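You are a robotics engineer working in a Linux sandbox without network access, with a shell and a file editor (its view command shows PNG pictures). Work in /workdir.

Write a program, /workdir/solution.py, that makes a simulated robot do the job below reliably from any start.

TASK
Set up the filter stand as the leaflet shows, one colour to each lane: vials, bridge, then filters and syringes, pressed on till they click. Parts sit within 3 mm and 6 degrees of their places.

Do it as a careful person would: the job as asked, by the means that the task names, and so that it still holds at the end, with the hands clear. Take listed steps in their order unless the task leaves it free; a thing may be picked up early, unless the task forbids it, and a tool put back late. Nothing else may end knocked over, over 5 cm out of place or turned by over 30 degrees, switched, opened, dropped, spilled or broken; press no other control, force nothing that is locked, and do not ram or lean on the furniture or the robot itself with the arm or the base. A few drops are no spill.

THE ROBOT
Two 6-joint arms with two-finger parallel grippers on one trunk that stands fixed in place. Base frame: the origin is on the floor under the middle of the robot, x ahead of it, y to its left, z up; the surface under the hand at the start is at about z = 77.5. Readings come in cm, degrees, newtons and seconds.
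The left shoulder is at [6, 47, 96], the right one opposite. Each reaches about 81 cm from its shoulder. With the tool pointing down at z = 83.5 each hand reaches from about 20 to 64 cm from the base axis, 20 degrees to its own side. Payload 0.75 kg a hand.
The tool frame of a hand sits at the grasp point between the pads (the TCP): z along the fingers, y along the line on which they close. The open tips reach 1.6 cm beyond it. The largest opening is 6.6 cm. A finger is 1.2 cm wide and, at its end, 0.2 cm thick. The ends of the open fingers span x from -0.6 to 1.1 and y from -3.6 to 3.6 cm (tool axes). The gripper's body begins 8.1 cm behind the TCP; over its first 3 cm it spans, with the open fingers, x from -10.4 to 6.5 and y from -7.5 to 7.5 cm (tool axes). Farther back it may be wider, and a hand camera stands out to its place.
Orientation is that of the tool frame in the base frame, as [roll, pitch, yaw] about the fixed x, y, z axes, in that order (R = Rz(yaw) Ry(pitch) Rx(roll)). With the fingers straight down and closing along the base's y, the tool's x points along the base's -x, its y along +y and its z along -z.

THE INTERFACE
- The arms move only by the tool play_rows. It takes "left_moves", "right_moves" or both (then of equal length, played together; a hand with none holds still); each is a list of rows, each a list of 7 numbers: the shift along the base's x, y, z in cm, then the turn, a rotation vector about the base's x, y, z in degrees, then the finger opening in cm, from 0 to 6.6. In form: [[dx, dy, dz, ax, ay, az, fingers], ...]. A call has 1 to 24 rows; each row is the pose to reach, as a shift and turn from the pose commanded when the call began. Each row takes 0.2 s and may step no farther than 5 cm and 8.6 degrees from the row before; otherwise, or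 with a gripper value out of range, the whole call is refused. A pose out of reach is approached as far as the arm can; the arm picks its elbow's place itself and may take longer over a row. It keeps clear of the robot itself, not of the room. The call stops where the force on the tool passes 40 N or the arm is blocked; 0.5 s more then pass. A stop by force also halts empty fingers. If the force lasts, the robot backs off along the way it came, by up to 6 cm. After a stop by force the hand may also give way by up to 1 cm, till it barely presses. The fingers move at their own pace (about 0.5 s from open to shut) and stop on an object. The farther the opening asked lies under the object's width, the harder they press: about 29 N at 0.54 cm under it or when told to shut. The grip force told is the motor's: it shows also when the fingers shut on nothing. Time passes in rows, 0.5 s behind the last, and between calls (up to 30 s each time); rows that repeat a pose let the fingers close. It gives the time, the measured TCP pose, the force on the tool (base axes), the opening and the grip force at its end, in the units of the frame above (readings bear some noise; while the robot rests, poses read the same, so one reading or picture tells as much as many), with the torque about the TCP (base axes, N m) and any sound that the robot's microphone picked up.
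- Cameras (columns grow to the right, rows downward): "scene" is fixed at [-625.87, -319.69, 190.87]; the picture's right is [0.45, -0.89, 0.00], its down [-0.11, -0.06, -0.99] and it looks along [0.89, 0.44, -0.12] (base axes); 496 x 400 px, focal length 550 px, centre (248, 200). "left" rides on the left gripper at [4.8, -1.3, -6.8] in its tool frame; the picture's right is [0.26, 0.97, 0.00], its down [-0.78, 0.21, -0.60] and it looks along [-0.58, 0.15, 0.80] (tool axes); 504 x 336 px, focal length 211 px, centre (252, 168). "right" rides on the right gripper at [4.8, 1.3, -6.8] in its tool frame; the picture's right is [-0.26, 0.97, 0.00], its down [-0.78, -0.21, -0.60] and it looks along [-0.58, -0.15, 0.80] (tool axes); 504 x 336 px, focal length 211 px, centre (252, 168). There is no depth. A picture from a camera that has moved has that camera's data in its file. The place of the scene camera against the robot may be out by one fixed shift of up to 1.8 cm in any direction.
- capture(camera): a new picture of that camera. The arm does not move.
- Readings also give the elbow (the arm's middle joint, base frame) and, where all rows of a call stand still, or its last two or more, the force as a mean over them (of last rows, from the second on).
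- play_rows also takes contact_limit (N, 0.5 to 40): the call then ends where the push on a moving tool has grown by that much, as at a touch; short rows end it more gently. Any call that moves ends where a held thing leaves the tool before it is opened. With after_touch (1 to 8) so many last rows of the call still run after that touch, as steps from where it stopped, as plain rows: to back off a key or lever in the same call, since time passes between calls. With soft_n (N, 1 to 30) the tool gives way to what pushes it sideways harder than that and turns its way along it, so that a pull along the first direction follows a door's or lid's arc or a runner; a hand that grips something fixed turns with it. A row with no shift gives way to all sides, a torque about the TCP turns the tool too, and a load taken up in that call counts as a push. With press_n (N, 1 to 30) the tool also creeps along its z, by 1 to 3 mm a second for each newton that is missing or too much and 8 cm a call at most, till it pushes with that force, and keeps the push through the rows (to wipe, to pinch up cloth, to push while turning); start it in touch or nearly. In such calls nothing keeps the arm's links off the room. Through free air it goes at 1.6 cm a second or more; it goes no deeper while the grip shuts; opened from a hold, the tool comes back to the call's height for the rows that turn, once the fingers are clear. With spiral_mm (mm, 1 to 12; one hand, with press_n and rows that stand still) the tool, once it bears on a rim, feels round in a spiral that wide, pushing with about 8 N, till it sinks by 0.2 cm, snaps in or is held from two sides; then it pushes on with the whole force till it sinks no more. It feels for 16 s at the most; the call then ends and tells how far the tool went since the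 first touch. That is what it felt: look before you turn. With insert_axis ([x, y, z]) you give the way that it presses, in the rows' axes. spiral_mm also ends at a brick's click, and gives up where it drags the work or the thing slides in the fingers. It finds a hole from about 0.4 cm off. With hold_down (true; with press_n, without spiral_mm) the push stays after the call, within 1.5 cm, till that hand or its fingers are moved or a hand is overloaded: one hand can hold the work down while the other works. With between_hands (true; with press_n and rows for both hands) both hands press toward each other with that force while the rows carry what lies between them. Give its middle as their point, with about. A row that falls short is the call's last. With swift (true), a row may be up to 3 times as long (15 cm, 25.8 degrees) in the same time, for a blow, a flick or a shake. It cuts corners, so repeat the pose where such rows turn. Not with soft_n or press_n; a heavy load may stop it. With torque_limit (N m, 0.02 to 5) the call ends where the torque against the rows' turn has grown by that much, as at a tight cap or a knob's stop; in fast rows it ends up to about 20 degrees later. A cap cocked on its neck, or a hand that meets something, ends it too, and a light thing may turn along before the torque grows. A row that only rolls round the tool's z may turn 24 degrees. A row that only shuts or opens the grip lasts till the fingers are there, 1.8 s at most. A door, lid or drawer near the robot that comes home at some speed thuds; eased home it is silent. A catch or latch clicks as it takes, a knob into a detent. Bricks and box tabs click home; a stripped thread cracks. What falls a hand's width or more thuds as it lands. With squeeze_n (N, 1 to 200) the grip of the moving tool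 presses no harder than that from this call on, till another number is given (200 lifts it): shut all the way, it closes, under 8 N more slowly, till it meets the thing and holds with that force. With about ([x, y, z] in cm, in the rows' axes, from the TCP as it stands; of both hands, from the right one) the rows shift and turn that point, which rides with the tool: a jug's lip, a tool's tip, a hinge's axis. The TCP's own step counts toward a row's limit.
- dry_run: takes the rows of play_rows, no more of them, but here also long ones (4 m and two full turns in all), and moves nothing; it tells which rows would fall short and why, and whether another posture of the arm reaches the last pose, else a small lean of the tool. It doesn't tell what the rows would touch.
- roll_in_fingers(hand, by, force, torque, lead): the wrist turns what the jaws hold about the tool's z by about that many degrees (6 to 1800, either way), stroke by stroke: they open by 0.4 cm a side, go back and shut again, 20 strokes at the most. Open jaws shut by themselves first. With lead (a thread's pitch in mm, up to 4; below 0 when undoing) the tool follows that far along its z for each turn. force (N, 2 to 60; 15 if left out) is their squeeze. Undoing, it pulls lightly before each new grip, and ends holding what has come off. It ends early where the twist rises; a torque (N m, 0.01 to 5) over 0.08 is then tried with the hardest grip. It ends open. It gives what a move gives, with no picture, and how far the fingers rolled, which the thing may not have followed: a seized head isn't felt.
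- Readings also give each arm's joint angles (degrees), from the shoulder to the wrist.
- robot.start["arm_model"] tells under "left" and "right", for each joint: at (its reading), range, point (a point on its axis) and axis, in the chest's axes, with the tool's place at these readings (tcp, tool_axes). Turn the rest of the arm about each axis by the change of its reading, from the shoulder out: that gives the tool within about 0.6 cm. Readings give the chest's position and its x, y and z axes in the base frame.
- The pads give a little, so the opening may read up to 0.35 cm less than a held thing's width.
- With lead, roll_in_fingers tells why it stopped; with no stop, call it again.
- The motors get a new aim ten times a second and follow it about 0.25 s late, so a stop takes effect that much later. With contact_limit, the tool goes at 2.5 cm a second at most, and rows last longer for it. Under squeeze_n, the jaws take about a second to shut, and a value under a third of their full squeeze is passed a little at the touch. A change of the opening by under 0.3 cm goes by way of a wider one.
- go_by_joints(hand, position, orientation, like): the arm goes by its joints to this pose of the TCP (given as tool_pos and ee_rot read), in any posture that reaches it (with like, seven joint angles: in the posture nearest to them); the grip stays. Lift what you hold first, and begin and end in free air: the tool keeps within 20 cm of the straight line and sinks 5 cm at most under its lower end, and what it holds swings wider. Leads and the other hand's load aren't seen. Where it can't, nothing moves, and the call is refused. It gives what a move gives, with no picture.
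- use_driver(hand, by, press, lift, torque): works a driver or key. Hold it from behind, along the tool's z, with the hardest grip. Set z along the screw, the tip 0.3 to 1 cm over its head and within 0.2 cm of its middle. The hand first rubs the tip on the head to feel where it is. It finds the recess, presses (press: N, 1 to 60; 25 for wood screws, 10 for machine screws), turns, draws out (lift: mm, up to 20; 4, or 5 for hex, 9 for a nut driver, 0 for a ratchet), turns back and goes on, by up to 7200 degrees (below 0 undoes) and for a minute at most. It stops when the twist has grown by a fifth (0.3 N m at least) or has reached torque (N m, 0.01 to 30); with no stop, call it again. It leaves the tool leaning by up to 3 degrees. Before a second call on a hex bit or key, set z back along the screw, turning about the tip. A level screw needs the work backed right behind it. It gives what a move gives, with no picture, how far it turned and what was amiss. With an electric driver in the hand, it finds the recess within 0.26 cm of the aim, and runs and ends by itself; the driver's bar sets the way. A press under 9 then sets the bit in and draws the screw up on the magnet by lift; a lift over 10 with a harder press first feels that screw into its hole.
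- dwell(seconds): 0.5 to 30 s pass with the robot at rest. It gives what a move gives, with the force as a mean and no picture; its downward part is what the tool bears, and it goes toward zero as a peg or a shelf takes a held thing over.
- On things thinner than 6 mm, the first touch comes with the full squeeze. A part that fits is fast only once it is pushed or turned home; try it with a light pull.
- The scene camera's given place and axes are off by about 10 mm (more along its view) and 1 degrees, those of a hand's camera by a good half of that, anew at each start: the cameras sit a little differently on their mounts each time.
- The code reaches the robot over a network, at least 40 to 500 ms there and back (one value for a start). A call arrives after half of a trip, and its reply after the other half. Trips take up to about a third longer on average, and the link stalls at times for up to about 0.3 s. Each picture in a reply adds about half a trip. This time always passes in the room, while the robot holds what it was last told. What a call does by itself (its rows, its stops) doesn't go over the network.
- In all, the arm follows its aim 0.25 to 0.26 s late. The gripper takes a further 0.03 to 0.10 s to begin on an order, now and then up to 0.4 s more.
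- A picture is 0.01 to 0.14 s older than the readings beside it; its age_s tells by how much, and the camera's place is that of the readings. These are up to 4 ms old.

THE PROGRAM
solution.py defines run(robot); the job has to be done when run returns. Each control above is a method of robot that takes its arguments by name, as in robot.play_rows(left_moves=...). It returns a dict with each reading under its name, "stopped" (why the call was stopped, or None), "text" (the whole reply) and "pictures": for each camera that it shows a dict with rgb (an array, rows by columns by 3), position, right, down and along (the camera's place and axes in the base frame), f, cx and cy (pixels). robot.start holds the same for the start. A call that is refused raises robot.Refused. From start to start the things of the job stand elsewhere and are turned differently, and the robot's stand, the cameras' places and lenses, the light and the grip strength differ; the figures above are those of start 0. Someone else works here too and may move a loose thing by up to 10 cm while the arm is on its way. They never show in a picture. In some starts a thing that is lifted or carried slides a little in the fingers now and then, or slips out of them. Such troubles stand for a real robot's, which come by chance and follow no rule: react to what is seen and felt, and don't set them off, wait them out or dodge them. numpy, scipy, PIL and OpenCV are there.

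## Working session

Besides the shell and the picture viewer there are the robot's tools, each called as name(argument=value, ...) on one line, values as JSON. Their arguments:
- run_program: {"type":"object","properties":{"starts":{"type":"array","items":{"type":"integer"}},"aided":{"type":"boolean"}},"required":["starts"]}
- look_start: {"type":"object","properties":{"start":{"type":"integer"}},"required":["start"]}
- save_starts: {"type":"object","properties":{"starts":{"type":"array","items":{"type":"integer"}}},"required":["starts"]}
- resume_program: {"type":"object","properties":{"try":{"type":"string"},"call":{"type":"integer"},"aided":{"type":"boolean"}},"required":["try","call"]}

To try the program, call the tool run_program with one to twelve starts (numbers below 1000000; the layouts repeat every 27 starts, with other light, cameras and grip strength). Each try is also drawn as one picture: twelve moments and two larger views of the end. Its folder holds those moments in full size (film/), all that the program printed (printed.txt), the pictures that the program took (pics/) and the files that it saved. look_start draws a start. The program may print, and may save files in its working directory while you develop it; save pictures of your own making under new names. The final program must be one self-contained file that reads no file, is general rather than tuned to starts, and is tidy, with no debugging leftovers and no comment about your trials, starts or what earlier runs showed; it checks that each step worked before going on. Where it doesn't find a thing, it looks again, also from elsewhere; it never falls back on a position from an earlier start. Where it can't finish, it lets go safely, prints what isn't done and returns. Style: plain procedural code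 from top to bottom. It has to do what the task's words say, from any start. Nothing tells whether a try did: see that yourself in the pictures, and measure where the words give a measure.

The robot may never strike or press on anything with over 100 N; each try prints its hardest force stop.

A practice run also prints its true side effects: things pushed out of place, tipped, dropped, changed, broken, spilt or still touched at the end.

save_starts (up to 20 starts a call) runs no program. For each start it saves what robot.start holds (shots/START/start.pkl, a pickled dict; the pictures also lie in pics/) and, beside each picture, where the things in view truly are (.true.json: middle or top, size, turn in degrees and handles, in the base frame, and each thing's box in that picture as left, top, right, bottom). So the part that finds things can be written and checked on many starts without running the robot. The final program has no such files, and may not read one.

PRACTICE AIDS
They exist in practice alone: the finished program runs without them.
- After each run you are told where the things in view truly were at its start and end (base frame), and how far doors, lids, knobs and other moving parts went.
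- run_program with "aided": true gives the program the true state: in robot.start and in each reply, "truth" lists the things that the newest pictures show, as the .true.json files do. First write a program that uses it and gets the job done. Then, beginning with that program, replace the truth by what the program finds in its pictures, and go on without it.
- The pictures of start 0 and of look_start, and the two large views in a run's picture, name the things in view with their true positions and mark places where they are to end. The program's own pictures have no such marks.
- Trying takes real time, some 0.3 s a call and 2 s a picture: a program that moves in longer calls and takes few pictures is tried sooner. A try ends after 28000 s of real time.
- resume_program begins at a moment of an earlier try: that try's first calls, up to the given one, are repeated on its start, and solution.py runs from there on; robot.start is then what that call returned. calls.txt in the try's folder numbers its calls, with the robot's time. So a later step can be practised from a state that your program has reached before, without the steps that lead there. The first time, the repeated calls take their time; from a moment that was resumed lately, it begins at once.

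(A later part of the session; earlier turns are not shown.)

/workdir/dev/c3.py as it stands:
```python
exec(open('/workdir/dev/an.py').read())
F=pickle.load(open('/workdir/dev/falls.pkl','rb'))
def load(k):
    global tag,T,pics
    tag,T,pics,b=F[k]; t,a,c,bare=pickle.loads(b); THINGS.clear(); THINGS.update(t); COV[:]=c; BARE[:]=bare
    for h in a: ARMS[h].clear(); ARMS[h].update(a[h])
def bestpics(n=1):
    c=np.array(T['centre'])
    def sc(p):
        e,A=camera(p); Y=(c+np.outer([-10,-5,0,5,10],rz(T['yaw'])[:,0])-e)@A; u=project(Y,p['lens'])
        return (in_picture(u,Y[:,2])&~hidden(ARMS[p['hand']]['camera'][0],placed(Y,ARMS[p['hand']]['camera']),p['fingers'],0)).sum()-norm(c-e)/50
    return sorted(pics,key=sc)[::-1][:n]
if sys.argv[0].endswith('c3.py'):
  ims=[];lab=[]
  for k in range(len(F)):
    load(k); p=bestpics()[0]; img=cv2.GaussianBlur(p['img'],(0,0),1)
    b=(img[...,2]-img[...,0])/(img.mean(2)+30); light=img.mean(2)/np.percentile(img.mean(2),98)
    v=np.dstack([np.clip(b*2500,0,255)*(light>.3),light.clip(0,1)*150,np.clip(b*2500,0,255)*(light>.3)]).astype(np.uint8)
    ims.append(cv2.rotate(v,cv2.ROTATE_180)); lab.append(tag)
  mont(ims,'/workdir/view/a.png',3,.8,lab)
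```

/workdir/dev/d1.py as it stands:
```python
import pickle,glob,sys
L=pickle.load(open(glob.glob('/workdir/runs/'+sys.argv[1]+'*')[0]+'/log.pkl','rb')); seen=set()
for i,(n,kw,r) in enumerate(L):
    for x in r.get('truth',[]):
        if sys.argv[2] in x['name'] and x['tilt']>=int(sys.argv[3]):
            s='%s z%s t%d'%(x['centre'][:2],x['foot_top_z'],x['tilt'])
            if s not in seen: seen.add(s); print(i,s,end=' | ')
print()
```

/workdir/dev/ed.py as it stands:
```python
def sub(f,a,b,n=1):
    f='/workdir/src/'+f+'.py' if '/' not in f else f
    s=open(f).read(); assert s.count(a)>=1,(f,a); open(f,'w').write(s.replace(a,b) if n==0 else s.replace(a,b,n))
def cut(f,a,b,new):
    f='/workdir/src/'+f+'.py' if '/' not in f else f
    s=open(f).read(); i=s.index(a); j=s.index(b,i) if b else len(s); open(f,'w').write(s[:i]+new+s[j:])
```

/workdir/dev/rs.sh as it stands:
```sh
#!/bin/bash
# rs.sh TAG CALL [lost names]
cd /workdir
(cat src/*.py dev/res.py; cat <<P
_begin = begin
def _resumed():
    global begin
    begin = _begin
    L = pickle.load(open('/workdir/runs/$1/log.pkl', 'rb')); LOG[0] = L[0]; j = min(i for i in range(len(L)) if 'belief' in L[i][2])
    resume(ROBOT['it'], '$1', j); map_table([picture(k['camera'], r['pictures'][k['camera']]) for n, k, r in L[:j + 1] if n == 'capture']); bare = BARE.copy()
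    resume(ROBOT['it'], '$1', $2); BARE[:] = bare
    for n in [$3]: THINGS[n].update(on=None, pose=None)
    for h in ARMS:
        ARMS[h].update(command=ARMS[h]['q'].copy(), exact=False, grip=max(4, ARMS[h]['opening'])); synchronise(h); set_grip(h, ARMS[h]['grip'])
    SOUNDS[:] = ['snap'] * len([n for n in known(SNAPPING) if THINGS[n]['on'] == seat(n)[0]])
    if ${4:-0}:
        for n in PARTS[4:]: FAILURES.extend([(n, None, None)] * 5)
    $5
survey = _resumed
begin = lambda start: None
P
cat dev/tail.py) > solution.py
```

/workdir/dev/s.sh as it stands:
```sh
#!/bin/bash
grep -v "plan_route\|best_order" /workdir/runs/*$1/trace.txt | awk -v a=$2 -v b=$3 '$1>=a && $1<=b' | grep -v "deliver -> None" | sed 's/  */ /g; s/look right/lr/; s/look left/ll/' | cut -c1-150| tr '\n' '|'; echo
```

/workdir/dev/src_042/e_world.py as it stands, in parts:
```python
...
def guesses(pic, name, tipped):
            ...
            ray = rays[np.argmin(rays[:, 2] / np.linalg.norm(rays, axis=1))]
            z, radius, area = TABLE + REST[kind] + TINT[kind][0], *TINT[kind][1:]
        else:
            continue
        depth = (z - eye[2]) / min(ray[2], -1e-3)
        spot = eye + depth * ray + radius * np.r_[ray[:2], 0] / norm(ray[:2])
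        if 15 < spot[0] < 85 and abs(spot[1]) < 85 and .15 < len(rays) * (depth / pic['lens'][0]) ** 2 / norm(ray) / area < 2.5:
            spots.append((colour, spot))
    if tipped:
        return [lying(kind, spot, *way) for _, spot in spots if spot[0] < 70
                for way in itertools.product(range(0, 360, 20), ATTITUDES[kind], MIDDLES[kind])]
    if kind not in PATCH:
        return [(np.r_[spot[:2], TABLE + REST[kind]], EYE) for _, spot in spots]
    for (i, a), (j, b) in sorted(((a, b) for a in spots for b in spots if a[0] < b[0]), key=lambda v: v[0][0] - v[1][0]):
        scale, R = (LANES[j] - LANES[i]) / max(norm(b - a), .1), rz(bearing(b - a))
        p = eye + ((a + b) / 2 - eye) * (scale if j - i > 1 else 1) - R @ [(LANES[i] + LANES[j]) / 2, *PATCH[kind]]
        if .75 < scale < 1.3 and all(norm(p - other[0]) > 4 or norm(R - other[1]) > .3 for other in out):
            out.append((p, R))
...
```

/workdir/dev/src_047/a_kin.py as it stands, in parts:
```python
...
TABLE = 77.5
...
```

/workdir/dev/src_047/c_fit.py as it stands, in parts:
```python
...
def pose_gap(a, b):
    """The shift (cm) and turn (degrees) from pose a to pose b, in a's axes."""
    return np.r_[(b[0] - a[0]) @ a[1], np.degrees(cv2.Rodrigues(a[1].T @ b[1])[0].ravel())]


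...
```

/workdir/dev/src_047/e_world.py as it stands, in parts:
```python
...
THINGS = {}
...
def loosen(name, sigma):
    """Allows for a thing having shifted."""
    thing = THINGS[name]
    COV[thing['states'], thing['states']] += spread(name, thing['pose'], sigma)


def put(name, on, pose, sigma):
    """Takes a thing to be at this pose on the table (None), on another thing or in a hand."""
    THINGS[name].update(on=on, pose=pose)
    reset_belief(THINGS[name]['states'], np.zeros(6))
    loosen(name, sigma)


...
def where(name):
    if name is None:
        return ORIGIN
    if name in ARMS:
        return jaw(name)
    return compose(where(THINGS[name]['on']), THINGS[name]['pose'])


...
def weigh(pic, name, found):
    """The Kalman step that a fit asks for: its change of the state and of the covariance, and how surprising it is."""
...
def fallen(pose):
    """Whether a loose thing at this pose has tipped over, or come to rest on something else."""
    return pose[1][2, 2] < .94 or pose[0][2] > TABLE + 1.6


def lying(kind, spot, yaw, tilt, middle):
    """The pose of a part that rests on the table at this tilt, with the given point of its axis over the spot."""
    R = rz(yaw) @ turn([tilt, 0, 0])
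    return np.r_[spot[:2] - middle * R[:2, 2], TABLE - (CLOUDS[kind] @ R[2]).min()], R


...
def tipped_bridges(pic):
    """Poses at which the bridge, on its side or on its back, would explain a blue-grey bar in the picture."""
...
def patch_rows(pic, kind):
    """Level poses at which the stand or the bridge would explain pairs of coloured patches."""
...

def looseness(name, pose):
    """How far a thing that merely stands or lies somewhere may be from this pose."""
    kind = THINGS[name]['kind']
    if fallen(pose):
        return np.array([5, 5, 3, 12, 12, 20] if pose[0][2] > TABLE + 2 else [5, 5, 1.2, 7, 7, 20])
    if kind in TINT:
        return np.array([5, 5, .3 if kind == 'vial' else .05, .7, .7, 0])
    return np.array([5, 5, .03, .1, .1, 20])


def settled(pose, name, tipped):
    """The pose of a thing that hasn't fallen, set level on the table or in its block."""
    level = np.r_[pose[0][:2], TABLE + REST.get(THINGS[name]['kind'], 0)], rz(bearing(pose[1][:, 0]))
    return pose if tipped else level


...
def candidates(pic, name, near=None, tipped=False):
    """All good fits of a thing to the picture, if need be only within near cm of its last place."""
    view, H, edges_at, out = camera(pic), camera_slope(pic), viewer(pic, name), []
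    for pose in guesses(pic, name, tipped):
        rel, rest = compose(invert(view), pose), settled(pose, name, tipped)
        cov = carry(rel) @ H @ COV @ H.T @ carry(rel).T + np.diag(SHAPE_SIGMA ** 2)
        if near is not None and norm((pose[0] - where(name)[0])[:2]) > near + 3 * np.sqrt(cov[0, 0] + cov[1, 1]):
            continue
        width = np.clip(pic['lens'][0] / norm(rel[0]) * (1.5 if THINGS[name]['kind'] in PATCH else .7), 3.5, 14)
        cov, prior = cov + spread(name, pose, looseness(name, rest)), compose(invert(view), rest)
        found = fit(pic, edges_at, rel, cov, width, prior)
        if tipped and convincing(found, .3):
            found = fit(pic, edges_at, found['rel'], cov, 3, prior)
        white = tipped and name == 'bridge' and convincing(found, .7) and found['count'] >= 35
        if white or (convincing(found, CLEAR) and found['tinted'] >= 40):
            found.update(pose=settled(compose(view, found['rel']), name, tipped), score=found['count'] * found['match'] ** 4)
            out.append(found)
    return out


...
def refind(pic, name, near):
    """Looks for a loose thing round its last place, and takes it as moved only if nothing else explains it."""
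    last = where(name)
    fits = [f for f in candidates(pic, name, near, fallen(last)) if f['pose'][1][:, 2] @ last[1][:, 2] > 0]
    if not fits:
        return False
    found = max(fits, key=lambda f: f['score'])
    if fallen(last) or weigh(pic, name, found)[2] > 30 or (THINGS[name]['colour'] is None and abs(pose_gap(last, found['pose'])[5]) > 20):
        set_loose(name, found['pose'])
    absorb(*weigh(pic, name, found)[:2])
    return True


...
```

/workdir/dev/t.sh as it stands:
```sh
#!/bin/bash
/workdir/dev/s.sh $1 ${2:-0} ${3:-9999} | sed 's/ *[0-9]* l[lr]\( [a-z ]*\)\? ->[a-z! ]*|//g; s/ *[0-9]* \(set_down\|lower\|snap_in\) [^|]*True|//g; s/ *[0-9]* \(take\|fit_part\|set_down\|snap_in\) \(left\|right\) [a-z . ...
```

```bash
cd /workdir && grep -n "fallen(" src/*.py | cut -c1-170; cat dev/ed.py; cat dev/c4.py; cat dev/res.py
```

```text
src/e_world.py:209:def fallen(pose):
src/e_world.py:296:        return tipped_bridges(pic) + [pose for pose in patch_rows(pic, kind) if fallen(pose)]
src/e_world.py:312:    if fallen(pose):
src/e_world.py:327:    put(name, None, settled(pose, name, fallen(pose)), looseness(name, pose) * share)
src/e_world.py:439:    fits = [f for f in candidates(pic, name, near, fallen(last)) if f['pose'][1][:, 2] @ last[1][:, 2] > 0]
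src/e_world.py:443:    if fallen(last) or weigh(pic, name, found)[2] > 30 or (THINGS[name]['colour'] is None and abs(pose_gap(last, found['pose'])[5]) > 20):
src/e_world.py:483:    THINGS[name]['ends'] = .05 if fallen(where(name)) else .4
src/e_world.py:502:    names = [name for name in known([kind, kind + ' block']) if THINGS[name]['on'] is None and not fallen(where(name))]
src/g_job.py:231:    shaded = kind == 'bridge' and parent is None and fallen(place[1])
src/g_job.py:339:    taken, upset, joints_open = False, fallen(where(name)), open_joints()
src/g_job.py:371:        step = [name for name in known(['bridge']) if THINGS[name]['on'] is None and fallen(where(name))]
src/g_job.py:378:            tipped = [name for name in names if fallen(where(name))]

def sub(f,a,b,n=1):
    f='/workdir/src/'+f+'.py' if '/' not in f else f
    s=open(f).read(); assert s.count(a)>=1,(f,a); open(f,'w').write(s.replace(a,b) if n==0 else s.replace(a,b,n))
def cut(f,a,b,new):
    f='/workdir/src/'+f+'.py' if '/' not in f else f
    s=open(f).read(); i=s.index(a); j=s.index(b,i) if b else len(s); open(f,'w').write(s[:i]+new+s[j:])
exec(open('/workdir/dev/c3.py').read())
ims=[];lab=[]; CHANNELS[SLATE][0]=-float(os.environ.get('K',-CHANNELS[SLATE][0]))
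ks=list(map(int,sys.argv[2:])) or range(len(F))
for k in ks:
    load(k); t=time.time(); pics=pics[:14]
    print(k,tag,T['centre'],T['yaw'],T['tilt'])
    def d(p): return '%s yaw %.0f roll %.0f pitch %.0f'%((p[0]+1.8*p[1][:,2]).round(1),bearing(p[1][:,0]),np.degrees(np.arctan2(p[1][2,1],p[1][2,2])),np.degrees(np.arcsin(p[1][2,0])))
    if sys.argv[1]=='v':
      for i,pic in enumerate(pics):
        for f in candidates(pic,'bridge',None,True): print('    ',i,d(f['pose']),'m %.2f n %d score %.0f'%(f['match'],f['count'],f['score']))
    if recover('bridge',pics,45):
        print('   ->',d(where('bridge')),np.sqrt(np.diag(COV)[THINGS['bridge']['states']]),'%.0fs'%(time.time()-t))
        ims.append(overlay(bestpics()[0],1,['bridge'])); lab.append(tag)
    else: print('   not found')
if ims: mont(ims,'/workdir/view/a.png',3,1,lab)

import pickle
def resume(robot, tag, i):
    L = pickle.load(open('/workdir/runs/%s/log.pkl' % tag, 'rb'))
    ROBOT['it'] = robot; begin(L[0][2])
    j = max(j for j in range(i + 1) if 'belief' in L[j][2]); T, A, C = L[j][2]['belief'][:3]
    for n, (on, pose) in T.items(): THINGS[n].update(on=on, pose=pose)
    for h in A: ARMS[h].update(A[h])
    COV[:] = C
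    if len(L[j][2]['belief']) > 3: BARE[:] = L[j][2]['belief'][3]
    for n, kw, r in L[j + 1:i + 1]:
        for h in ARMS:
            if h + '_moves' in kw:
                w = np.array(kw[h + '_moves'][-1]); p, R = chain(h, ARMS[h]['command'])[:2]
                ARMS[h].update(command=joints(h, p + w[:3], turn(w[3:6]) @ R), grip=w[6], lead=np.zeros(6))
    for h in ARMS:
        k = max(k for k in range(i + 1) if L[k][0] == 'capture' and L[k][1]['camera'] == h)
        ARMS[h]['picture'] = picture(h, L[k][2]['pictures'][h])
    note(robot.start if 'left_tool_pos' in robot.start else L[i - 1][2])
    say('resumed', tag, i, 'pos diff', [norm(read_pose(L[i][2], h)[0] - chain(h, ARMS[h]['q'])[0]) for h in ARMS if L[i][0] != 'capture'])
```

```bash
cd /workdir && cp -r src dev/src_050 && python3 - <<'E'
exec(open('dev/ed.py').read())
cut('e_world','def fallen(pose):','def lying(','''def fallen(name, pose=None):
    """Whether a loose thing, where it is or at this pose, has tipped over or come to rest on something else."""
    p, R = pose or where(name)
    propped = name == 'bridge' and p[2] + 12 * abs(R[2, 0]) > TABLE + .7
    return R[2, 2] < .94 or p[2] > TABLE + 1.6 or propped


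''')
sub('e_world',"tipped_bridges(pic) + [pose for pose in patch_rows(pic, kind) if fallen(pose)]","tipped_bridges(pic) + patch_rows(pic, kind)")
sub('e_world','def looseness(name, pose):','def looseness(name, pose, tipped):')
sub('e_world',"    if fallen(pose):\n        return np.array([5, 5, 3","    if tipped:\n        return np.array([5, 5, 3")
sub('e_world',"    put(name, None, settled(pose, name, fallen(pose)), looseness(name, pose) * share)","    tipped = fallen(name, pose)\n    put(name, None, settled(pose, name, tipped), looseness(name, pose, tipped) * share)")
sub('e_world',"looseness(name, rest))","looseness(name, rest, tipped))")
sub('e_world',"""    last = where(name)
    fits = [f for f in candidates(pic, name, near, fallen(last))""","""    last, tipped = where(name), fallen(name)
    fits = [f for f in candidates(pic, name, near, tipped)""")
sub('e_world',"""    if fallen(last) or weigh(pic, name, found)[2] > 30 or (THINGS[name]['colour'] is None and abs(pose_gap(last, found['pose'])[5]) > 20):
""","""    turned = THINGS[name]['colour'] is None and abs(pose_gap(last, found['pose'])[5]) > 20
    if tipped or turned or weigh(pic, name, found)[2] > 30:
""")
sub('e_world',"    THINGS[name]['ends'] = .05 if fallen(where(name)) else .4\n","    THINGS[name]['ends'] = .05 if fallen(name) else .4\n    loosen(name, [0, 0, .15, .6, .6, 0])\n")
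sub('e_world',"not fallen(where(name))","not fallen(name)")
sub('g_job',"fallen(where(name))","fallen(name)",0)
sub('g_job',"fallen(place[1])","fallen(name, place[1])")
E
cat dev/c3.py; grep -n "fallen(" dev/*.py | cut -c1-140 | head
```

```text
exec(open('/workdir/dev/an.py').read())
F=pickle.load(open('/workdir/dev/falls.pkl','rb'))
def load(k):
    global tag,T,pics
    tag,T,pics,b=F[k]; t,a,c,bare=pickle.loads(b); THINGS.clear(); THINGS.update(t); COV[:]=c; BARE[:]=bare
    for h in a: ARMS[h].clear(); ARMS[h].update(a[h])
def bestpics(n=1):
    c=np.array(T['centre'])
    def sc(p):
        e,A=camera(p); Y=(c+np.outer([-10,-5,0,5,10],rz(T['yaw'])[:,0])-e)@A; u=project(Y,p['lens'])
        return (in_picture(u,Y[:,2])&~hidden(ARMS[p['hand']]['camera'][0],placed(Y,ARMS[p['hand']]['camera']),p['fingers'],0)).sum()-norm(c-e)/50
    return sorted(pics,key=sc)[::-1][:n]
if sys.argv[0].endswith('c3.py'):
  ims=[];lab=[]
  for k in range(len(F)):
    load(k); p=bestpics()[0]; img=cv2.GaussianBlur(p['img'],(0,0),1)
    b=(img[...,2]-img[...,0])/(img.mean(2)+30); light=img.mean(2)/np.percentile(img.mean(2),98)
    v=np.dstack([np.clip(b*2500,0,255)*(light>.3),light.clip(0,1)*150,np.clip(b*2500,0,255)*(light>.3)]).astype(np.uint8)
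    ims.append(cv2.rotate(v,cv2.ROTATE_180)); lab.append(tag)
  mont(ims,'/workdir/view/a.png',3,.8,lab)
dev/c7.py:11:        t=time.time(); cost,h,tw,j,pl=plan_righting(n) if fallen(where(n)) else plan_route(n)
dev/p8.py:24:            if not fallen(where(n)): break
dev/q10.py:23:            t=time.time(); cost,h,tw,k,pl=plan_righting(n) if fallen(where(n)) else plan_route(n)
dev/r4.py:22:        rows.append((tag[-3:],i,name,THINGS[name]['on'] in ARMS,fallen(where(name)),res))
dev/r6.py:28:        rows.append((tag[-3:],i,name,held,fallen(where(name)),res))
```

```bash
cd /workdir && sed -i 's/fallen(where(n))/fallen(n)/; s/fallen(where(name))/fallen(name)/' dev/*.py && cat dev/an.py | head -60; ls dev/*.py | tr '\n' ' '; cat dev/c2.py
```

```text
exec(open('/workdir/dev/lib.py').read())
def restore(L,i):
    begin(L[0][2])
    for j in range(i,-1,-1):
        if 'belief' in L[j][2]:
            T,A,C=L[j][2]['belief'][:3]
            for n,(on,pose) in T.items(): THINGS[n].update(on=on,pose=pose)
            for h in A: ARMS[h].update(pickle.loads(pickle.dumps(A[h])))
            COV[:]=C; return j
def tr(r,name):
    k=THINGS[name]['kind']; p=r['state'][name][0] if name in r.get('state',{}) else where(name)[0]
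    c=[x for x in r.get('truth',[]) if TN.get(x['name'])==k]
    return min(c,key=lambda x:norm(p-np.r_[x['centre'][:2],x['foot_top_z'][0]])) if c else None
if __name__=='__main__' and len(sys.argv)>2 and sys.argv[0].endswith('an.py'):
    L=loadlog(sys.argv[1])
    for span_ in sys.argv[2:]:
      a,b=map(int,span_.split('-')); lastq={}
      for i in range(a,b+1):
        n,kw,r=L[i]; restore(L,i)
        if n=='capture': print(i,'capture'); continue
        h='left' if 'left_moves' in kw or kw.get('hand')=='left' else 'right'
        q=joints(h,*read_pose(r,h)); s='%d %s %2d dq %s F %s op %.2f'%(i,h[0],len(kw.get(h+'_moves',[])),q-lastq.get(h,q),np.round(r[h+'_wrist_force']),r[h+'_opening']); lastq[h]=q
        for name,p in r['state'].items():
            if THINGS[seat(name)[0]]['pose'] is None: continue
            g=seat_pose(seat(name)); s+=' | est %s tilt %.1f'%(p[0]-g[0],np.degrees(np.arccos(min(1,p[1][2,2]))))
            x=tr(r,name); st=[y for y in r.get('truth',[]) if y['name']=='filter stand']; st=st or [y for y in alltruth(L[:i]) if y['name']=='filter stand'][-1:]
            if x and st:
                c=THINGS[name]['colour']; gx=np.array(st[0]['centre'][:2])+rz(bearing(where('stand')[1][:,0]))[:2,0]*(LANES[c] if c is not None else 0)
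                z0={'vial':.65,'bridge':7.1,'filter':9.95,'syringe':12.08}[THINGS[name]['kind']]+TABLE
                s+=' true %s t%s'%(np.r_[x['centre'][:2]-gx,x['foot_top_z'][0]-z0],x['tilt'])
        print(s.replace('[ ','[').replace('  ',' ').replace('  ',' '),r.get('heard') or '')
def commands(L):
    cmd={h:read_pose(L[0][2],h) for h in ARMS}; out={}
    for i,(n,kw,r) in enumerate(L):
        if n=='go_by_joints': cmd[kw['hand']]=(np.array(kw['position']),Rot.from_euler('xyz',kw['orientation'],degrees=True).as_matrix())
        if n=='play_rows':
            for h in ARMS:
                if h+'_moves' in kw:
                    w=np.array(kw[h+'_moves'][-1]); cmd[h]=(cmd[h][0]+w[:3],turn(w[3:6])@cmd[h][1]); out[i]=(h,joints(h,*cmd[h]),joints(h,*read_pose(r,h)),len(kw[h+'_moves']))
    return out
def scatter(x,y,c=None,label='',xl=None,yl=None,w=400,hh=300):
    im=np.full((hh,w,3),255,np.uint8); xl=xl or (min(x),max(x)); yl=yl or (min(y),max(y))
    X=lambda a,b:(int(35+(a-xl[0])/(xl[1]-xl[0])*(w-45)),int(hh-20-(b-yl[0])/(yl[1]-yl[0])*(hh-40)))
    for lim,ax in((xl,0),(yl,1)):
        st=min([s for s in(.01,.02,.05,.1,.2,.5,1,2,5,10,20,50) if (lim[1]-lim[0])/s<9])
        for v in np.arange(np.ceil(lim[0]/st)*st,lim[1],st):
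            a,b=(X(v,yl[0]),X(v,yl[1])) if ax==0 else (X(xl[0],v),X(xl[1],v)); cv2.line(im,a,b,(150,)*3 if abs(v)<1e-9 else (225,)*3); cv2.putText(im,'%g'%round(v,3),(a[0]-10,a[1]+14) if ax==0 else (2,a[1]+4),0,.35,(0,0,0))
    c=np.zeros(len(x)) if c is None else np.array(c,float); C=cv2.applyColorMap((255*(c-c.min())/(np.ptp(c)+1e-9)).astype(np.uint8),cv2.COLORMAP_JET)[:,0]
    for a,b,k in zip(x,y,C): cv2.circle(im,X(a,b),2,k.tolist(),-1)
    cv2.putText(im,label,(40,14),0,.45,(0,0,0)); return im
dev/a2.py dev/a3.py dev/a4.py dev/an.py dev/b1.py dev/b2.py dev/b3.py dev/b4.py dev/b5.py dev/b6.py dev/ba.py dev/base.py dev/beliefs.py dev/body_run.py dev/c1.py dev/c2.py dev/c3.py dev/c4.py dev/c5.py dev/c6.py dev/c7.py dev/c8.py dev/c9.py dev/d1.py dev/d10.py dev/d11.py dev/d12.py dev/d13.py dev/d14.py dev/d15.py dev/d16.py dev/d2.py dev/d3.py dev/d4.py dev/d5.py dev/d6.py dev/d7.py dev/d8.py dev/d9.py dev/dims.py dev/e1.py dev/e2.py dev/e3.py dev/e4.py dev/e5.py dev/e6.py dev/ed.py dev/f1.py dev/f2.py dev/f3.py dev/f4.py dev/f5.py dev/f6.py dev/fake.py dev/ffit.py dev/h1.py dev/h2.py dev/h3.py dev/h4.py dev/hue.py dev/kfit.py dev/kin.py dev/lay2.py dev/layouts.py dev/lib.py dev/logs.py dev/m1.py dev/m2.py dev/mont.py dev/ov.py dev/p1.py dev/p2.py dev/p3.py dev/p4.py dev/p5.py dev/p6.py dev/p7.py dev/p8.py dev/p9.py dev/q1.py dev/q10.py dev/q11.py dev/q12.py dev/q2.py dev/q3.py dev/q4.py dev/q5.py dev/q6.py dev/q7.py dev/q8.py dev/q9.py dev/r1.py dev/r2.py dev/r3.py dev/r4.py dev/r5.py dev/r6.py dev/r7.py dev/r8.py dev/res.py dev/s1.py dev/show.py dev/stiff.py dev/t1.py dev/t10.py dev/t11.py dev/t12.py dev/t2.py dev/t3.py dev/t4.py dev/t5.py dev/t6.py dev/t7.py dev/t8.py dev/t9.py dev/tail.py dev/v_base.py dev/wrap.py dev/x1.py dev/x10.py dev/x11.py dev/x12.py dev/x13.py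 dev/x14.py dev/x15.py dev/x16.py dev/x17.py dev/x18.py dev/x19.py dev/x2.py dev/x20.py dev/x3.py dev/x4.py dev/x5.py dev/x6.py dev/x7.py dev/x8.py dev/x9.py dev/x_base.py dev/x_vis.py dev/z1.py dev/z2.py dev/z3.py exec(open('/workdir/dev/an.py').read())
CASES=[('037_start137',147,999),('038_start170',117,999),('038_start173',126,999),('038_start175',130,999),('042_start162',139,160),('042_start162',165,999),('042_start170',197,215),('043_start243',146,163),('043_start245',144,999),('043_start247',137,999),('043_start251',158,999),('043_start173',144,999),('042_start173',140,999),('044_start252',149,999),('044_start253',183,999)]
if __name__=='__main__' and sys.argv[0].endswith('c2.py'):
  out=[];ims=[];lab=[]
  for tag,a,b in CASES:
    L=loadlog(tag)
    if '038' in tag: a=max(a,len(L)-48)
    L=L[:min(b,a+48)]; T=[x for n,k,r in L[a:] for x in r.get('truth',[]) if x['name']=='port bridge']
    j=min(i for i in range(len(L)) if 'belief' in L[i][2]); restore(L,j); map_table([picture(k['camera'],r['pictures'][k['camera']]) for n,k,r in L[:j+1] if n=='capture'])
    j=restore(L,len(L)-1); pics=[]
    THINGS['bridge'].update(on=None,pose=None)
    for i in range(a+1,len(L)):
        if L[i][0]=='capture':
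            h=L[i][1]['camera']; note(L[i-1][2]); pic=picture(h,L[i][2]['pictures'][h]); pics.append(pic)
            for n in known():
                if n!='monitor' and norm(where(n)[0]-camera(pic)[0])<55: age(pic); track(pic,n)
    if not T or not pics: print(tag,'none'); continue
    print(tag,len(pics),T[-1]['centre'],T[-1]['yaw'],T[-1]['tilt'])
    out.append((tag,T[-1],pics,pickle.dumps((THINGS,ARMS,COV,BARE))))
    c=np.array(T[-1]['centre'])
    def sc(p):
        e,A=camera(p); Y=(c+np.outer([-10,-5,0,5,10],rz(T[-1]['yaw'])[:,0])-e)@A; u=project(Y,p['lens'])
        return (in_picture(u,Y[:,2])&~hidden(invert(ARMS[p['hand']]['camera'])[0]*0+ARMS[p['hand']]['camera'][0],placed(Y,ARMS[p['hand']]['camera']),p['fingers'],0)).sum()-norm(c-e)/50
    p=max(pics,key=sc); ims.append(overlay(p,1,['stand'])); lab.append(tag+' %d'%T[-1]['tilt'])
  pickle.dump(out,open('/workdir/dev/falls.pkl','wb')); mont(ims,'/workdir/view/a.png',3,1,lab)
```

```bash
cd /workdir && python3 dev/c4.py q 2>&1 | cut -c1-170
```

```text
0 037_start137 [38.0, 4.0, 79.1] 165.0 90
   -> [37.8  4.2 79.1] yaw 165 roll -90 pitch -0 [0.27 0.17 0.21 1.28 0.35 0.32] 7s
1 038_start170 [55.2, -9.7, 80.8] -146.0 169
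   -> [ 54.9 -10.2  80.8] yaw 33 roll 180 pitch -11 [0.2  0.23 0.07 0.3  0.1  0.32] 12s
2 038_start173 [28.7, 1.1, 79.1] 37.0 90
   -> [29.   0.9 78.9] yaw 37 roll 90 pitch 0 [0.26 0.09 0.2  1.   0.37 0.31] 12s
3 038_start175 [40.9, -0.1, 79.1] 96.0 90
   -> [41.1 -0.2 79. ] yaw 96 roll 90 pitch -0 [0.2  0.07 0.23 0.93 0.34 0.23] 11s
4 042_start162 [55.6, 29.4, 79.2] -9.0 96
   -> [55.1 29.8 79.2] yaw 171 roll -96 pitch 0 [0.32 0.06 0.22 0.7  0.39 0.18] 6s
5 042_start162 [55.9, 30.3, 79.2] -16.0 144
   -> [55.5 30.6 79.3] yaw 165 roll -144 pitch -0 [0.33 0.17 0.13 0.16 0.24 0.33] 6s
6 042_start170 [32.0, -10.0, 79.1] 129.0 90
   -> [ 31.5 -10.   79.2] yaw 129 roll -90 pitch 0 [0.22 0.22 0.21 1.56 0.32 0.46] 4s
7 043_start243 [53.0, 24.1, 79.1] 13.0 90
   -> [52.6 24.3 79.1] yaw 13 roll 90 pitch 0 [0.27 0.09 0.25 0.77 0.39 0.17] 4s
8 043_start245 [33.5, 12.4, 79.3] 97.0 180
   -> [33.3 12.5 79.3] yaw 97 roll -180 pitch 0 [0.19 0.28 0.06 0.29 0.21 0.35] 12s
9 043_start247 [40.3, 3.0, 79.2] 105.0 144
   -> [40.1  3.5 79.3] yaw 105 roll 144 pitch -0 [0.19 0.19 0.14 0.27 0.23 0.27] 12s
10 043_start251 [37.1, -2.5, 79.8] 154.0 176
   -> [36.8 -2.7 79.8] yaw 153 roll 179 pitch -3 [0.19 0.18 0.07 0.31 0.21 0.3 ] 12s
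11 043_start173 [49.5, -12.3, 80.9] 34.0 149
   -> [ 49.5 -12.6  80.9] yaw 34 roll 150 pitch 8 [0.19 0.17 0.11 0.24 0.2  0.28] 12s
12 042_start173 [49.9, -11.1, 82.8] 40.0 17
   -> [ 50.  -11.4  82.8] yaw 40 roll 7 pitch 16 [0.19 0.2  0.07 0.25 0.11 0.31] 12s
13 044_start252 [34.8, 19.2, 79.1] 75.0 90
   -> [34.9 19.3 79.1] yaw 75 roll 90 pitch 0 [0.2  0.12 0.24 0.83 0.41 0.35] 6s
14 044_start253 [36.0, 20.1, 79.2] -82.0 144
   -> [35.5 20.4 79.2] yaw 99 roll 145 pitch 0 [0.19 0.2  0.15 0.34 0.32 0.3 ] 11s
```

```bash
cd /workdir && sed -i 's/grip=max(4, ARMS\[h\]\[.opening.\])/grip=min(6.6, max(4, ARMS[h]["opening"]))/' dev/rs.sh && sed -n 92,104p runs/050_start278/trace.txt && sed -n 190,198p runs/050_start278/calls.txt | cut -c1-120; dev/rs.sh 050_start278 194 "'bridge'" 0; grep -n "grip=min" solution.py
```

```text
179  put_away right bridge
179   lay_down right bridge -> None
181  put_away -> None
182  look right -> rf yf bf rs ys gs bs fb sb
184  look right -> s rv yv gv bv rf yf gf bf ys gs bs fb sb
186  look right -> s yv gv bv gs
188  look right -> s rv yv gv bv
190  look right -> s rv yv gv bv rf gf ys gs bs fb sb
192  look right -> s rv yv gv bv gf ys gs bs fb sb
194  look right -> s gv bv rf yf bf fb
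195 deliver -> None
195 search bridge
196  look left bridge -> 
190 315.8 s play_rows
191 316.0 s capture
192 319.0 s play_rows
193 319.1 s capture
194 323.5 s play_rows
195 323.7 s capture
196 326.6 s play_rows
197 326.7 s capture
198 329.4 s play_rows
1954:        ARMS[h].update(command=ARMS[h]['q'].copy(), exact=False, grip=min(6.6, max(4, ARMS[h]["opening"]))); synchronise(h); set_grip(h, ARMS[h]['grip'])
```

```bash
cd /workdir && dev/rs.sh 050_start278 195 "'bridge'" 0
```

```text
(no output)
```

resume_program(try="050_start278", call=195)

```text
start 278: the program ran to its end; ended at 891 s after 318 calls; force stops 0; side effects: none; picture: runs/051_start278/film.png
truly, at the start (base frame, cm): filter stand middle [50.7, -8.7, 82.5], turned -94.0 degrees; port bridge middle [28.9, -12.5, 79.3], turned 108.0 degrees; disc filter middle [42.4, -38.5, 79.9], turned -101.0 degrees; sample syringe middle [61.3, -47.6, 84.4], turned -74.0 degrees; disc filter middle [40.4, -48.7, 79.9], turned -101.0 degrees; sample syringe middle [59.8, -42.6, 84.4], turned -74.0 degrees; disc filter middle [43.5, -33.4, 79.9], turned -101.0 degrees; sample syringe middle [56.9, -32.6, 84.4], turned -74.0 degrees; disc filter middle [41.4, -43.6, 79.9], turned -101.0 degrees; sample syringe middle [58.4, -37.6, 84.4], turned -74.0 degrees; filter block middle [41.9, -41.1, 78.5], turned -101.0 degrees; vial tray middle [44.0, 17.0, 78.1], turned -90.0 degrees; syringe block middle [59.1, -40.1, 79.9], turned -74.0 degrees
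truly, at the end (base frame, cm): filter stand middle [50.7, -8.7, 82.5], turned -94.0 degrees; port bridge middle [50.6, -8.8, 86.4], turned -94.0 degrees; collecting vial middle [51.3, -1.2, 81.0], turned 165.0 degrees; collecting vial middle [50.8, -6.3, 81.0], turned 45.0 degrees; collecting vial middle [50.5, -11.3, 81.0], turned 142.0 degrees; collecting vial middle [50.0, -16.3, 81.0], turned 150.0 degrees; disc filter middle [51.2, -1.3, 88.9], turned 176.0 degrees; sample syringe middle [51.2, -1.3, 95.7], turned 9.0 degrees; disc filter middle [50.8, -6.3, 88.9], turned 16.0 degrees; sample syringe middle [50.8, -6.3, 95.7], turned -21.0 degrees; disc filter middle [50.4, -11.3, 88.9], turned 0.0 degrees; sample syringe middle [50.4, -11.3, 95.7], turned 27.0 degrees; disc filter middle [50.0, -16.2, 88.9], turned -21.0 degrees; sample syringe middle [50.0, -16.2, 95.7], turned 123.0 degrees; filter block middle [41.9, -41.1, 78.5], turned -101.0 degrees; vial tray middle [44.0, 17.0, 78.1], turned -90.0 degrees
The filter stand is set up.
calls 319 cpu 81 heard ['snap', 'snap', 'snap', 'snap', 'snap, pop', 'snap', 'snap', 'snap', 'snap']
```

```bash
cd /workdir && dev/t.sh 051_start278 | cut -c1-1500; sed -n 229,233p runs/046_start251/calls.txt; dev/rs.sh 046_start251 231 "" 1 "check_vials()"; cat dev/x19.py dev/x20.py
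```

```text
 0 survey| 0 resumed 050_start278 32 pos diff []| 0 resumed 050_start278 195 pos diff []| 4 survey -> | 4 search bridge| 18 put bridge [36.59 -7.95 78.53] was None| 18 search -> True| 18 plan left bridge at [36.6 -7.99 78.52] tilt 1 az 159| 30 take -> True| 36 put bridge [31.92 8.03 77.5 ] was [32.02 7.91 77.84]| 37 fit_part -> True| 53 plan right bridge at [31.85 8.08 77.51] tilt 20 az 80| 56 lr bridge| 57 put bridge [28.01 13.16 77.5 ] was [31.85 8.08 77.51]| 57 look -> b| 57 take -> False| 57 plan right bridge at [28.01 13.16 77.5 ] tilt 28 az 82| 66 take -> True| 78 fit_part -> True| 79 plan right red filter at [ 41.67 -38.85 78.48] tilt 26 az 124| 91 take -> True| 97 lower right red filter 1.35|102 !! play_rows None snap |104 fit_part -> True|105 plan right blue filter at [ 40.6 -43.96 78.47] tilt 25 az -52|114 take -> True|119 lower right blue filter 1.35|126 !! play_rows None snap |128 fit_part -> True|129 plan right green filter at [ 42.74 -33.76 78.49] tilt 25 az -60|140 take -> True|146 lower right green filter 1.35|156 !! play_rows None snap |158 fit_part -> True|159 plan right yellow filter at [ 39.56 -49.07 78.48] tilt 25 az -68|170 take -> True|176 lower right yellow filter 1.35|185 !! play_rows None snap |187 fit_part -> True|188 plan right green syringe at [ 56.19 -33.1 78.32] tilt 42 az -84|198 take -> True|204 lower right green syringe 1.27|211 !! play_rows None snap, pop |213 fit_part -> True|214 press_again green filter|225 !! play_rows None snap |227 pres
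229 402.5 s play_rows
230 404.5 s play_rows
231 404.6 s capture
232 409.9 s play_rows
233 410.0 s capture


# ---- dev only: lets chosen parts go in mid-carry
DROP = {}
_travel0 = travel
def travel(h, pose):
    if 'rng' not in DROP and 'stand' in known():
        rng = DROP['rng'] = np.random.default_rng(int(abs(where('stand')[0][0]) * 1000))
        DROP['names'] = [COLOURS[rng.integers(4)] + ' ' + kind for kind in DROP_KINDS if kind != 'bridge'] + ['bridge'] * ('bridge' in DROP_KINDS)
    name = carried(h)
    if name in DROP.get('names', []):
        DROP['names'].remove(name)
        stops = find_way(h, aim(h, *pose, ARMS[h]['cal']))
        if stops:
            path = eased(h, stops); n = max(1, int(len(path) * DROP['rng'].uniform(.05, .9)))
            follow(h, path[:n]); say('DROP', name, where(name)[0])
            ARMS[h]['grip'] = ARMS[h]['opening'] + 1.0; inch(h, np.zeros(6), 4); set_grip(h, 0)
            ARMS[h].update(command=ARMS[h]['q'].copy(), lead=np.zeros(6), exact=False)
            return False
    return _travel0(h, pose)


# ---- dev only: stops after the bridge
_deliver0 = deliver
def deliver(name):
    _deliver0(name)
    if not unfinished('bridge'): FAILURES.extend([('stand', None, None)] * 2)
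```

resume_program(try="046_start251", call=231, aided=true)

```text
start 251: the program ran to its end; ended at 648 s after 109 calls; force stops 0; side effects: none; picture: runs/052_start251/film.png
truly, at the start (base frame, cm): filter stand middle [50.7, -8.7, 82.5], turned -94.0 degrees; port bridge middle [28.9, -12.5, 79.3], turned 108.0 degrees; collecting vial middle [34.1, 11.0, 80.3], turned -168.0 degrees; collecting vial middle [27.1, 6.1, 80.3], turned 54.0 degrees; collecting vial middle [44.7, 13.3, 80.7], turned 164.0 degrees; collecting vial middle [59.7, 10.2, 80.3], turned 177.0 degrees; disc filter middle [42.5, -38.5, 79.9], turned -101.0 degrees; sample syringe middle [61.3, -47.6, 84.4], turned -74.0 degrees; disc filter middle [40.4, -48.7, 79.9], turned -101.0 degrees; sample syringe middle [59.8, -42.6, 84.4], turned -74.0 degrees; disc filter middle [43.5, -33.4, 79.9], turned -101.0 degrees; sample syringe middle [56.9, -32.6, 84.4], turned -74.0 degrees; disc filter middle [41.4, -43.6, 79.9], turned -101.0 degrees; sample syringe middle [58.4, -37.6, 84.4], turned -74.0 degrees; vial tray middle [44.0, 17.0, 78.1], turned -90.0 degrees; filter block middle [41.9, -41.1, 78.5], turned -101.0 degrees
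truly, at the end (base frame, cm): filter stand middle [50.7, -8.7, 82.5], turned -94.0 degrees; port bridge middle [36.2, -5.8, 79.3], turned -99.0 degrees; collecting vial middle [50.0, -0.3, 80.9], turned -170.0 degrees; collecting vial middle [50.9, -6.2, 81.0], turned -112.0 degrees; collecting vial middle [50.5, -11.3, 81.0], turned 140.0 degrees; collecting vial middle [50.1, -16.2, 81.0], turned 149.0 degrees; disc filter middle [42.5, -38.5, 79.9], turned -101.0 degrees; disc filter middle [40.4, -48.7, 79.9], turned -101.0 degrees; disc filter middle [41.4, -43.6, 79.9], turned -101.0 degrees; sample syringe middle [58.4, -37.6, 84.4], turned -74.0 degrees; filter block middle [41.9, -41.1, 78.5], turned -101.0 degrees; vial tray middle [44.0, 17.0, 78.1], turned -90.0 degrees
Not fitted: red vial, bridge, red filter, yellow filter, green filter, blue filter, red syringe, yellow syringe, green syringe, blue syringe
calls 110 cpu 83 heard []
```

```bash
cd /workdir && dev/s.sh 052_start251 0 200 | cut -c1-4500; python3 dev/d1.py 052_start251 vial 4 | tail -5
```

```text
 0 survey| 0 resumed 046_start251 32 pos diff []| 0 resumed 046_start251 231 pos diff []| 5 lr -> b yf bf rs ys bs fb sb| 7 lr -> s rv! yv! gv bv rf yf gf bf ys gs bs fb sb| 9 lr -> s b gv bv gs bs| 11 lr -> s b rv! yv! gv bv| 13 lr -> s rv! yv! gv bv rf gf ys gs bs fb sb| 15 lr -> s rv! yv! gv bv gf ys gs bs fb sb| 17 lr -> s b gv bv rf yf bf fb| 18 survey -> | 18 search red vial| 19 ll red vial -> | 21 ll red vial -> | 23 ll red vial -> b| 25 ll red vial -> s b gv bv| 27 ll red vial -> s b gv bv| 29 ll red vial -> s!| 31 ll red vial -> | 33 lr red vial -> b yf bf rs ys bs fb sb| 35 lr red vial -> s gv bv rf yf gf bf ys gs bs fb sb| 37 lr red vial -> s b gv bv gs bs| 39 lr red vial -> s b gv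 bv| 41 lr red vial -> s gv bv rf gf ys gs bs fb sb| 43 lr red vial -> s gv bv gf ys gs bs fb sb| 45 lr red vial -> s b! gv bv rf yf bf fb| 47 ll red vial -> | 49 ll red vial -> | 51 ll red vial -> s| 53 ll red vial -> s gv bv| 55 ll red vial -> s b gv| 56 put red vial [51.47 -2.09 79.47] was None| 56 search -> True| 56 search yellow vial| 57 ll yellow vial -> | 59 ll yellow vial -> rv| 61 ll yellow vial -> b| 63 ll yellow vial -> s b rv gv bv| 65 ll yellow vial -> s b rv gv bv| 67 ll yellow vial -> rv| 69 ll yellow vial -> | 71 lr yellow vial -> b yf bf rs ys bs fb sb| 73 lr yellow vial -> s rv gv bv rf yf gf bf ys gs bs fb sb| 75 lr yellow vial -> s b gv bv gs bs| 77 lr yellow vial -> s b rv gv bv| 79 lr yellow vial -> s rv gv bv rf gf ys gs bs fb sb| 81 lr yellow vial -> s rv gv bv gf ys gs bs fb sb| 83 lr yellow vial -> s b gv bv rf yf bf fb| 84 put yellow vial [51.05 -7.35 79.12] was None| 84 search -> True| 84 deliver red vial -> None| 84 deliver red vial -> None| 84 deliver yellow vial| 84 plan right yellow vial at [50.92 -7.35 79.26] tilt 12 az 118| 84 take right yellow vial| 85 lr yellow vial -> s b rv yv| 87 lr yellow vial -> s rv yv| 89 lr yellow vial -> s rv yv| 93 take -> True| 93 fit_part right yellow vial| 95 lr stand -> s yv gv bv gf fb| 98 lr yellow vial -> s yv gv bv| 99 set_down right yellow vial 1.25| 99 lower right yellow vial 0.35 -> True|105 set_down -> True|107 fit_part -> True|107 lr yellow vial -> s yv gv bv gf fb|108 deliver red vial -> None|108 deliver red vial -> None|108 deliver red vial -> None|
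1 [50.0, -0.3] z[77.7, 84.1] t55 | 1 [50.0, -5.0] z[78.0, 83.7] t55 | 92 [50.0, -5.0] z[78.1, 83.7] t55 | 93 [50.0, -4.9] z[81.2, 86.9] t54 | 94 [48.6, -5.0] z[85.3, 92.2] t26 | 
```

```bash
cd /workdir && (cat src/*.py; echo "DROP_KINDS = ('vial', 'filter', 'syringe')"; cat dev/x19.py dev/tail.py) > solution.py
```

```text
(no output)
```

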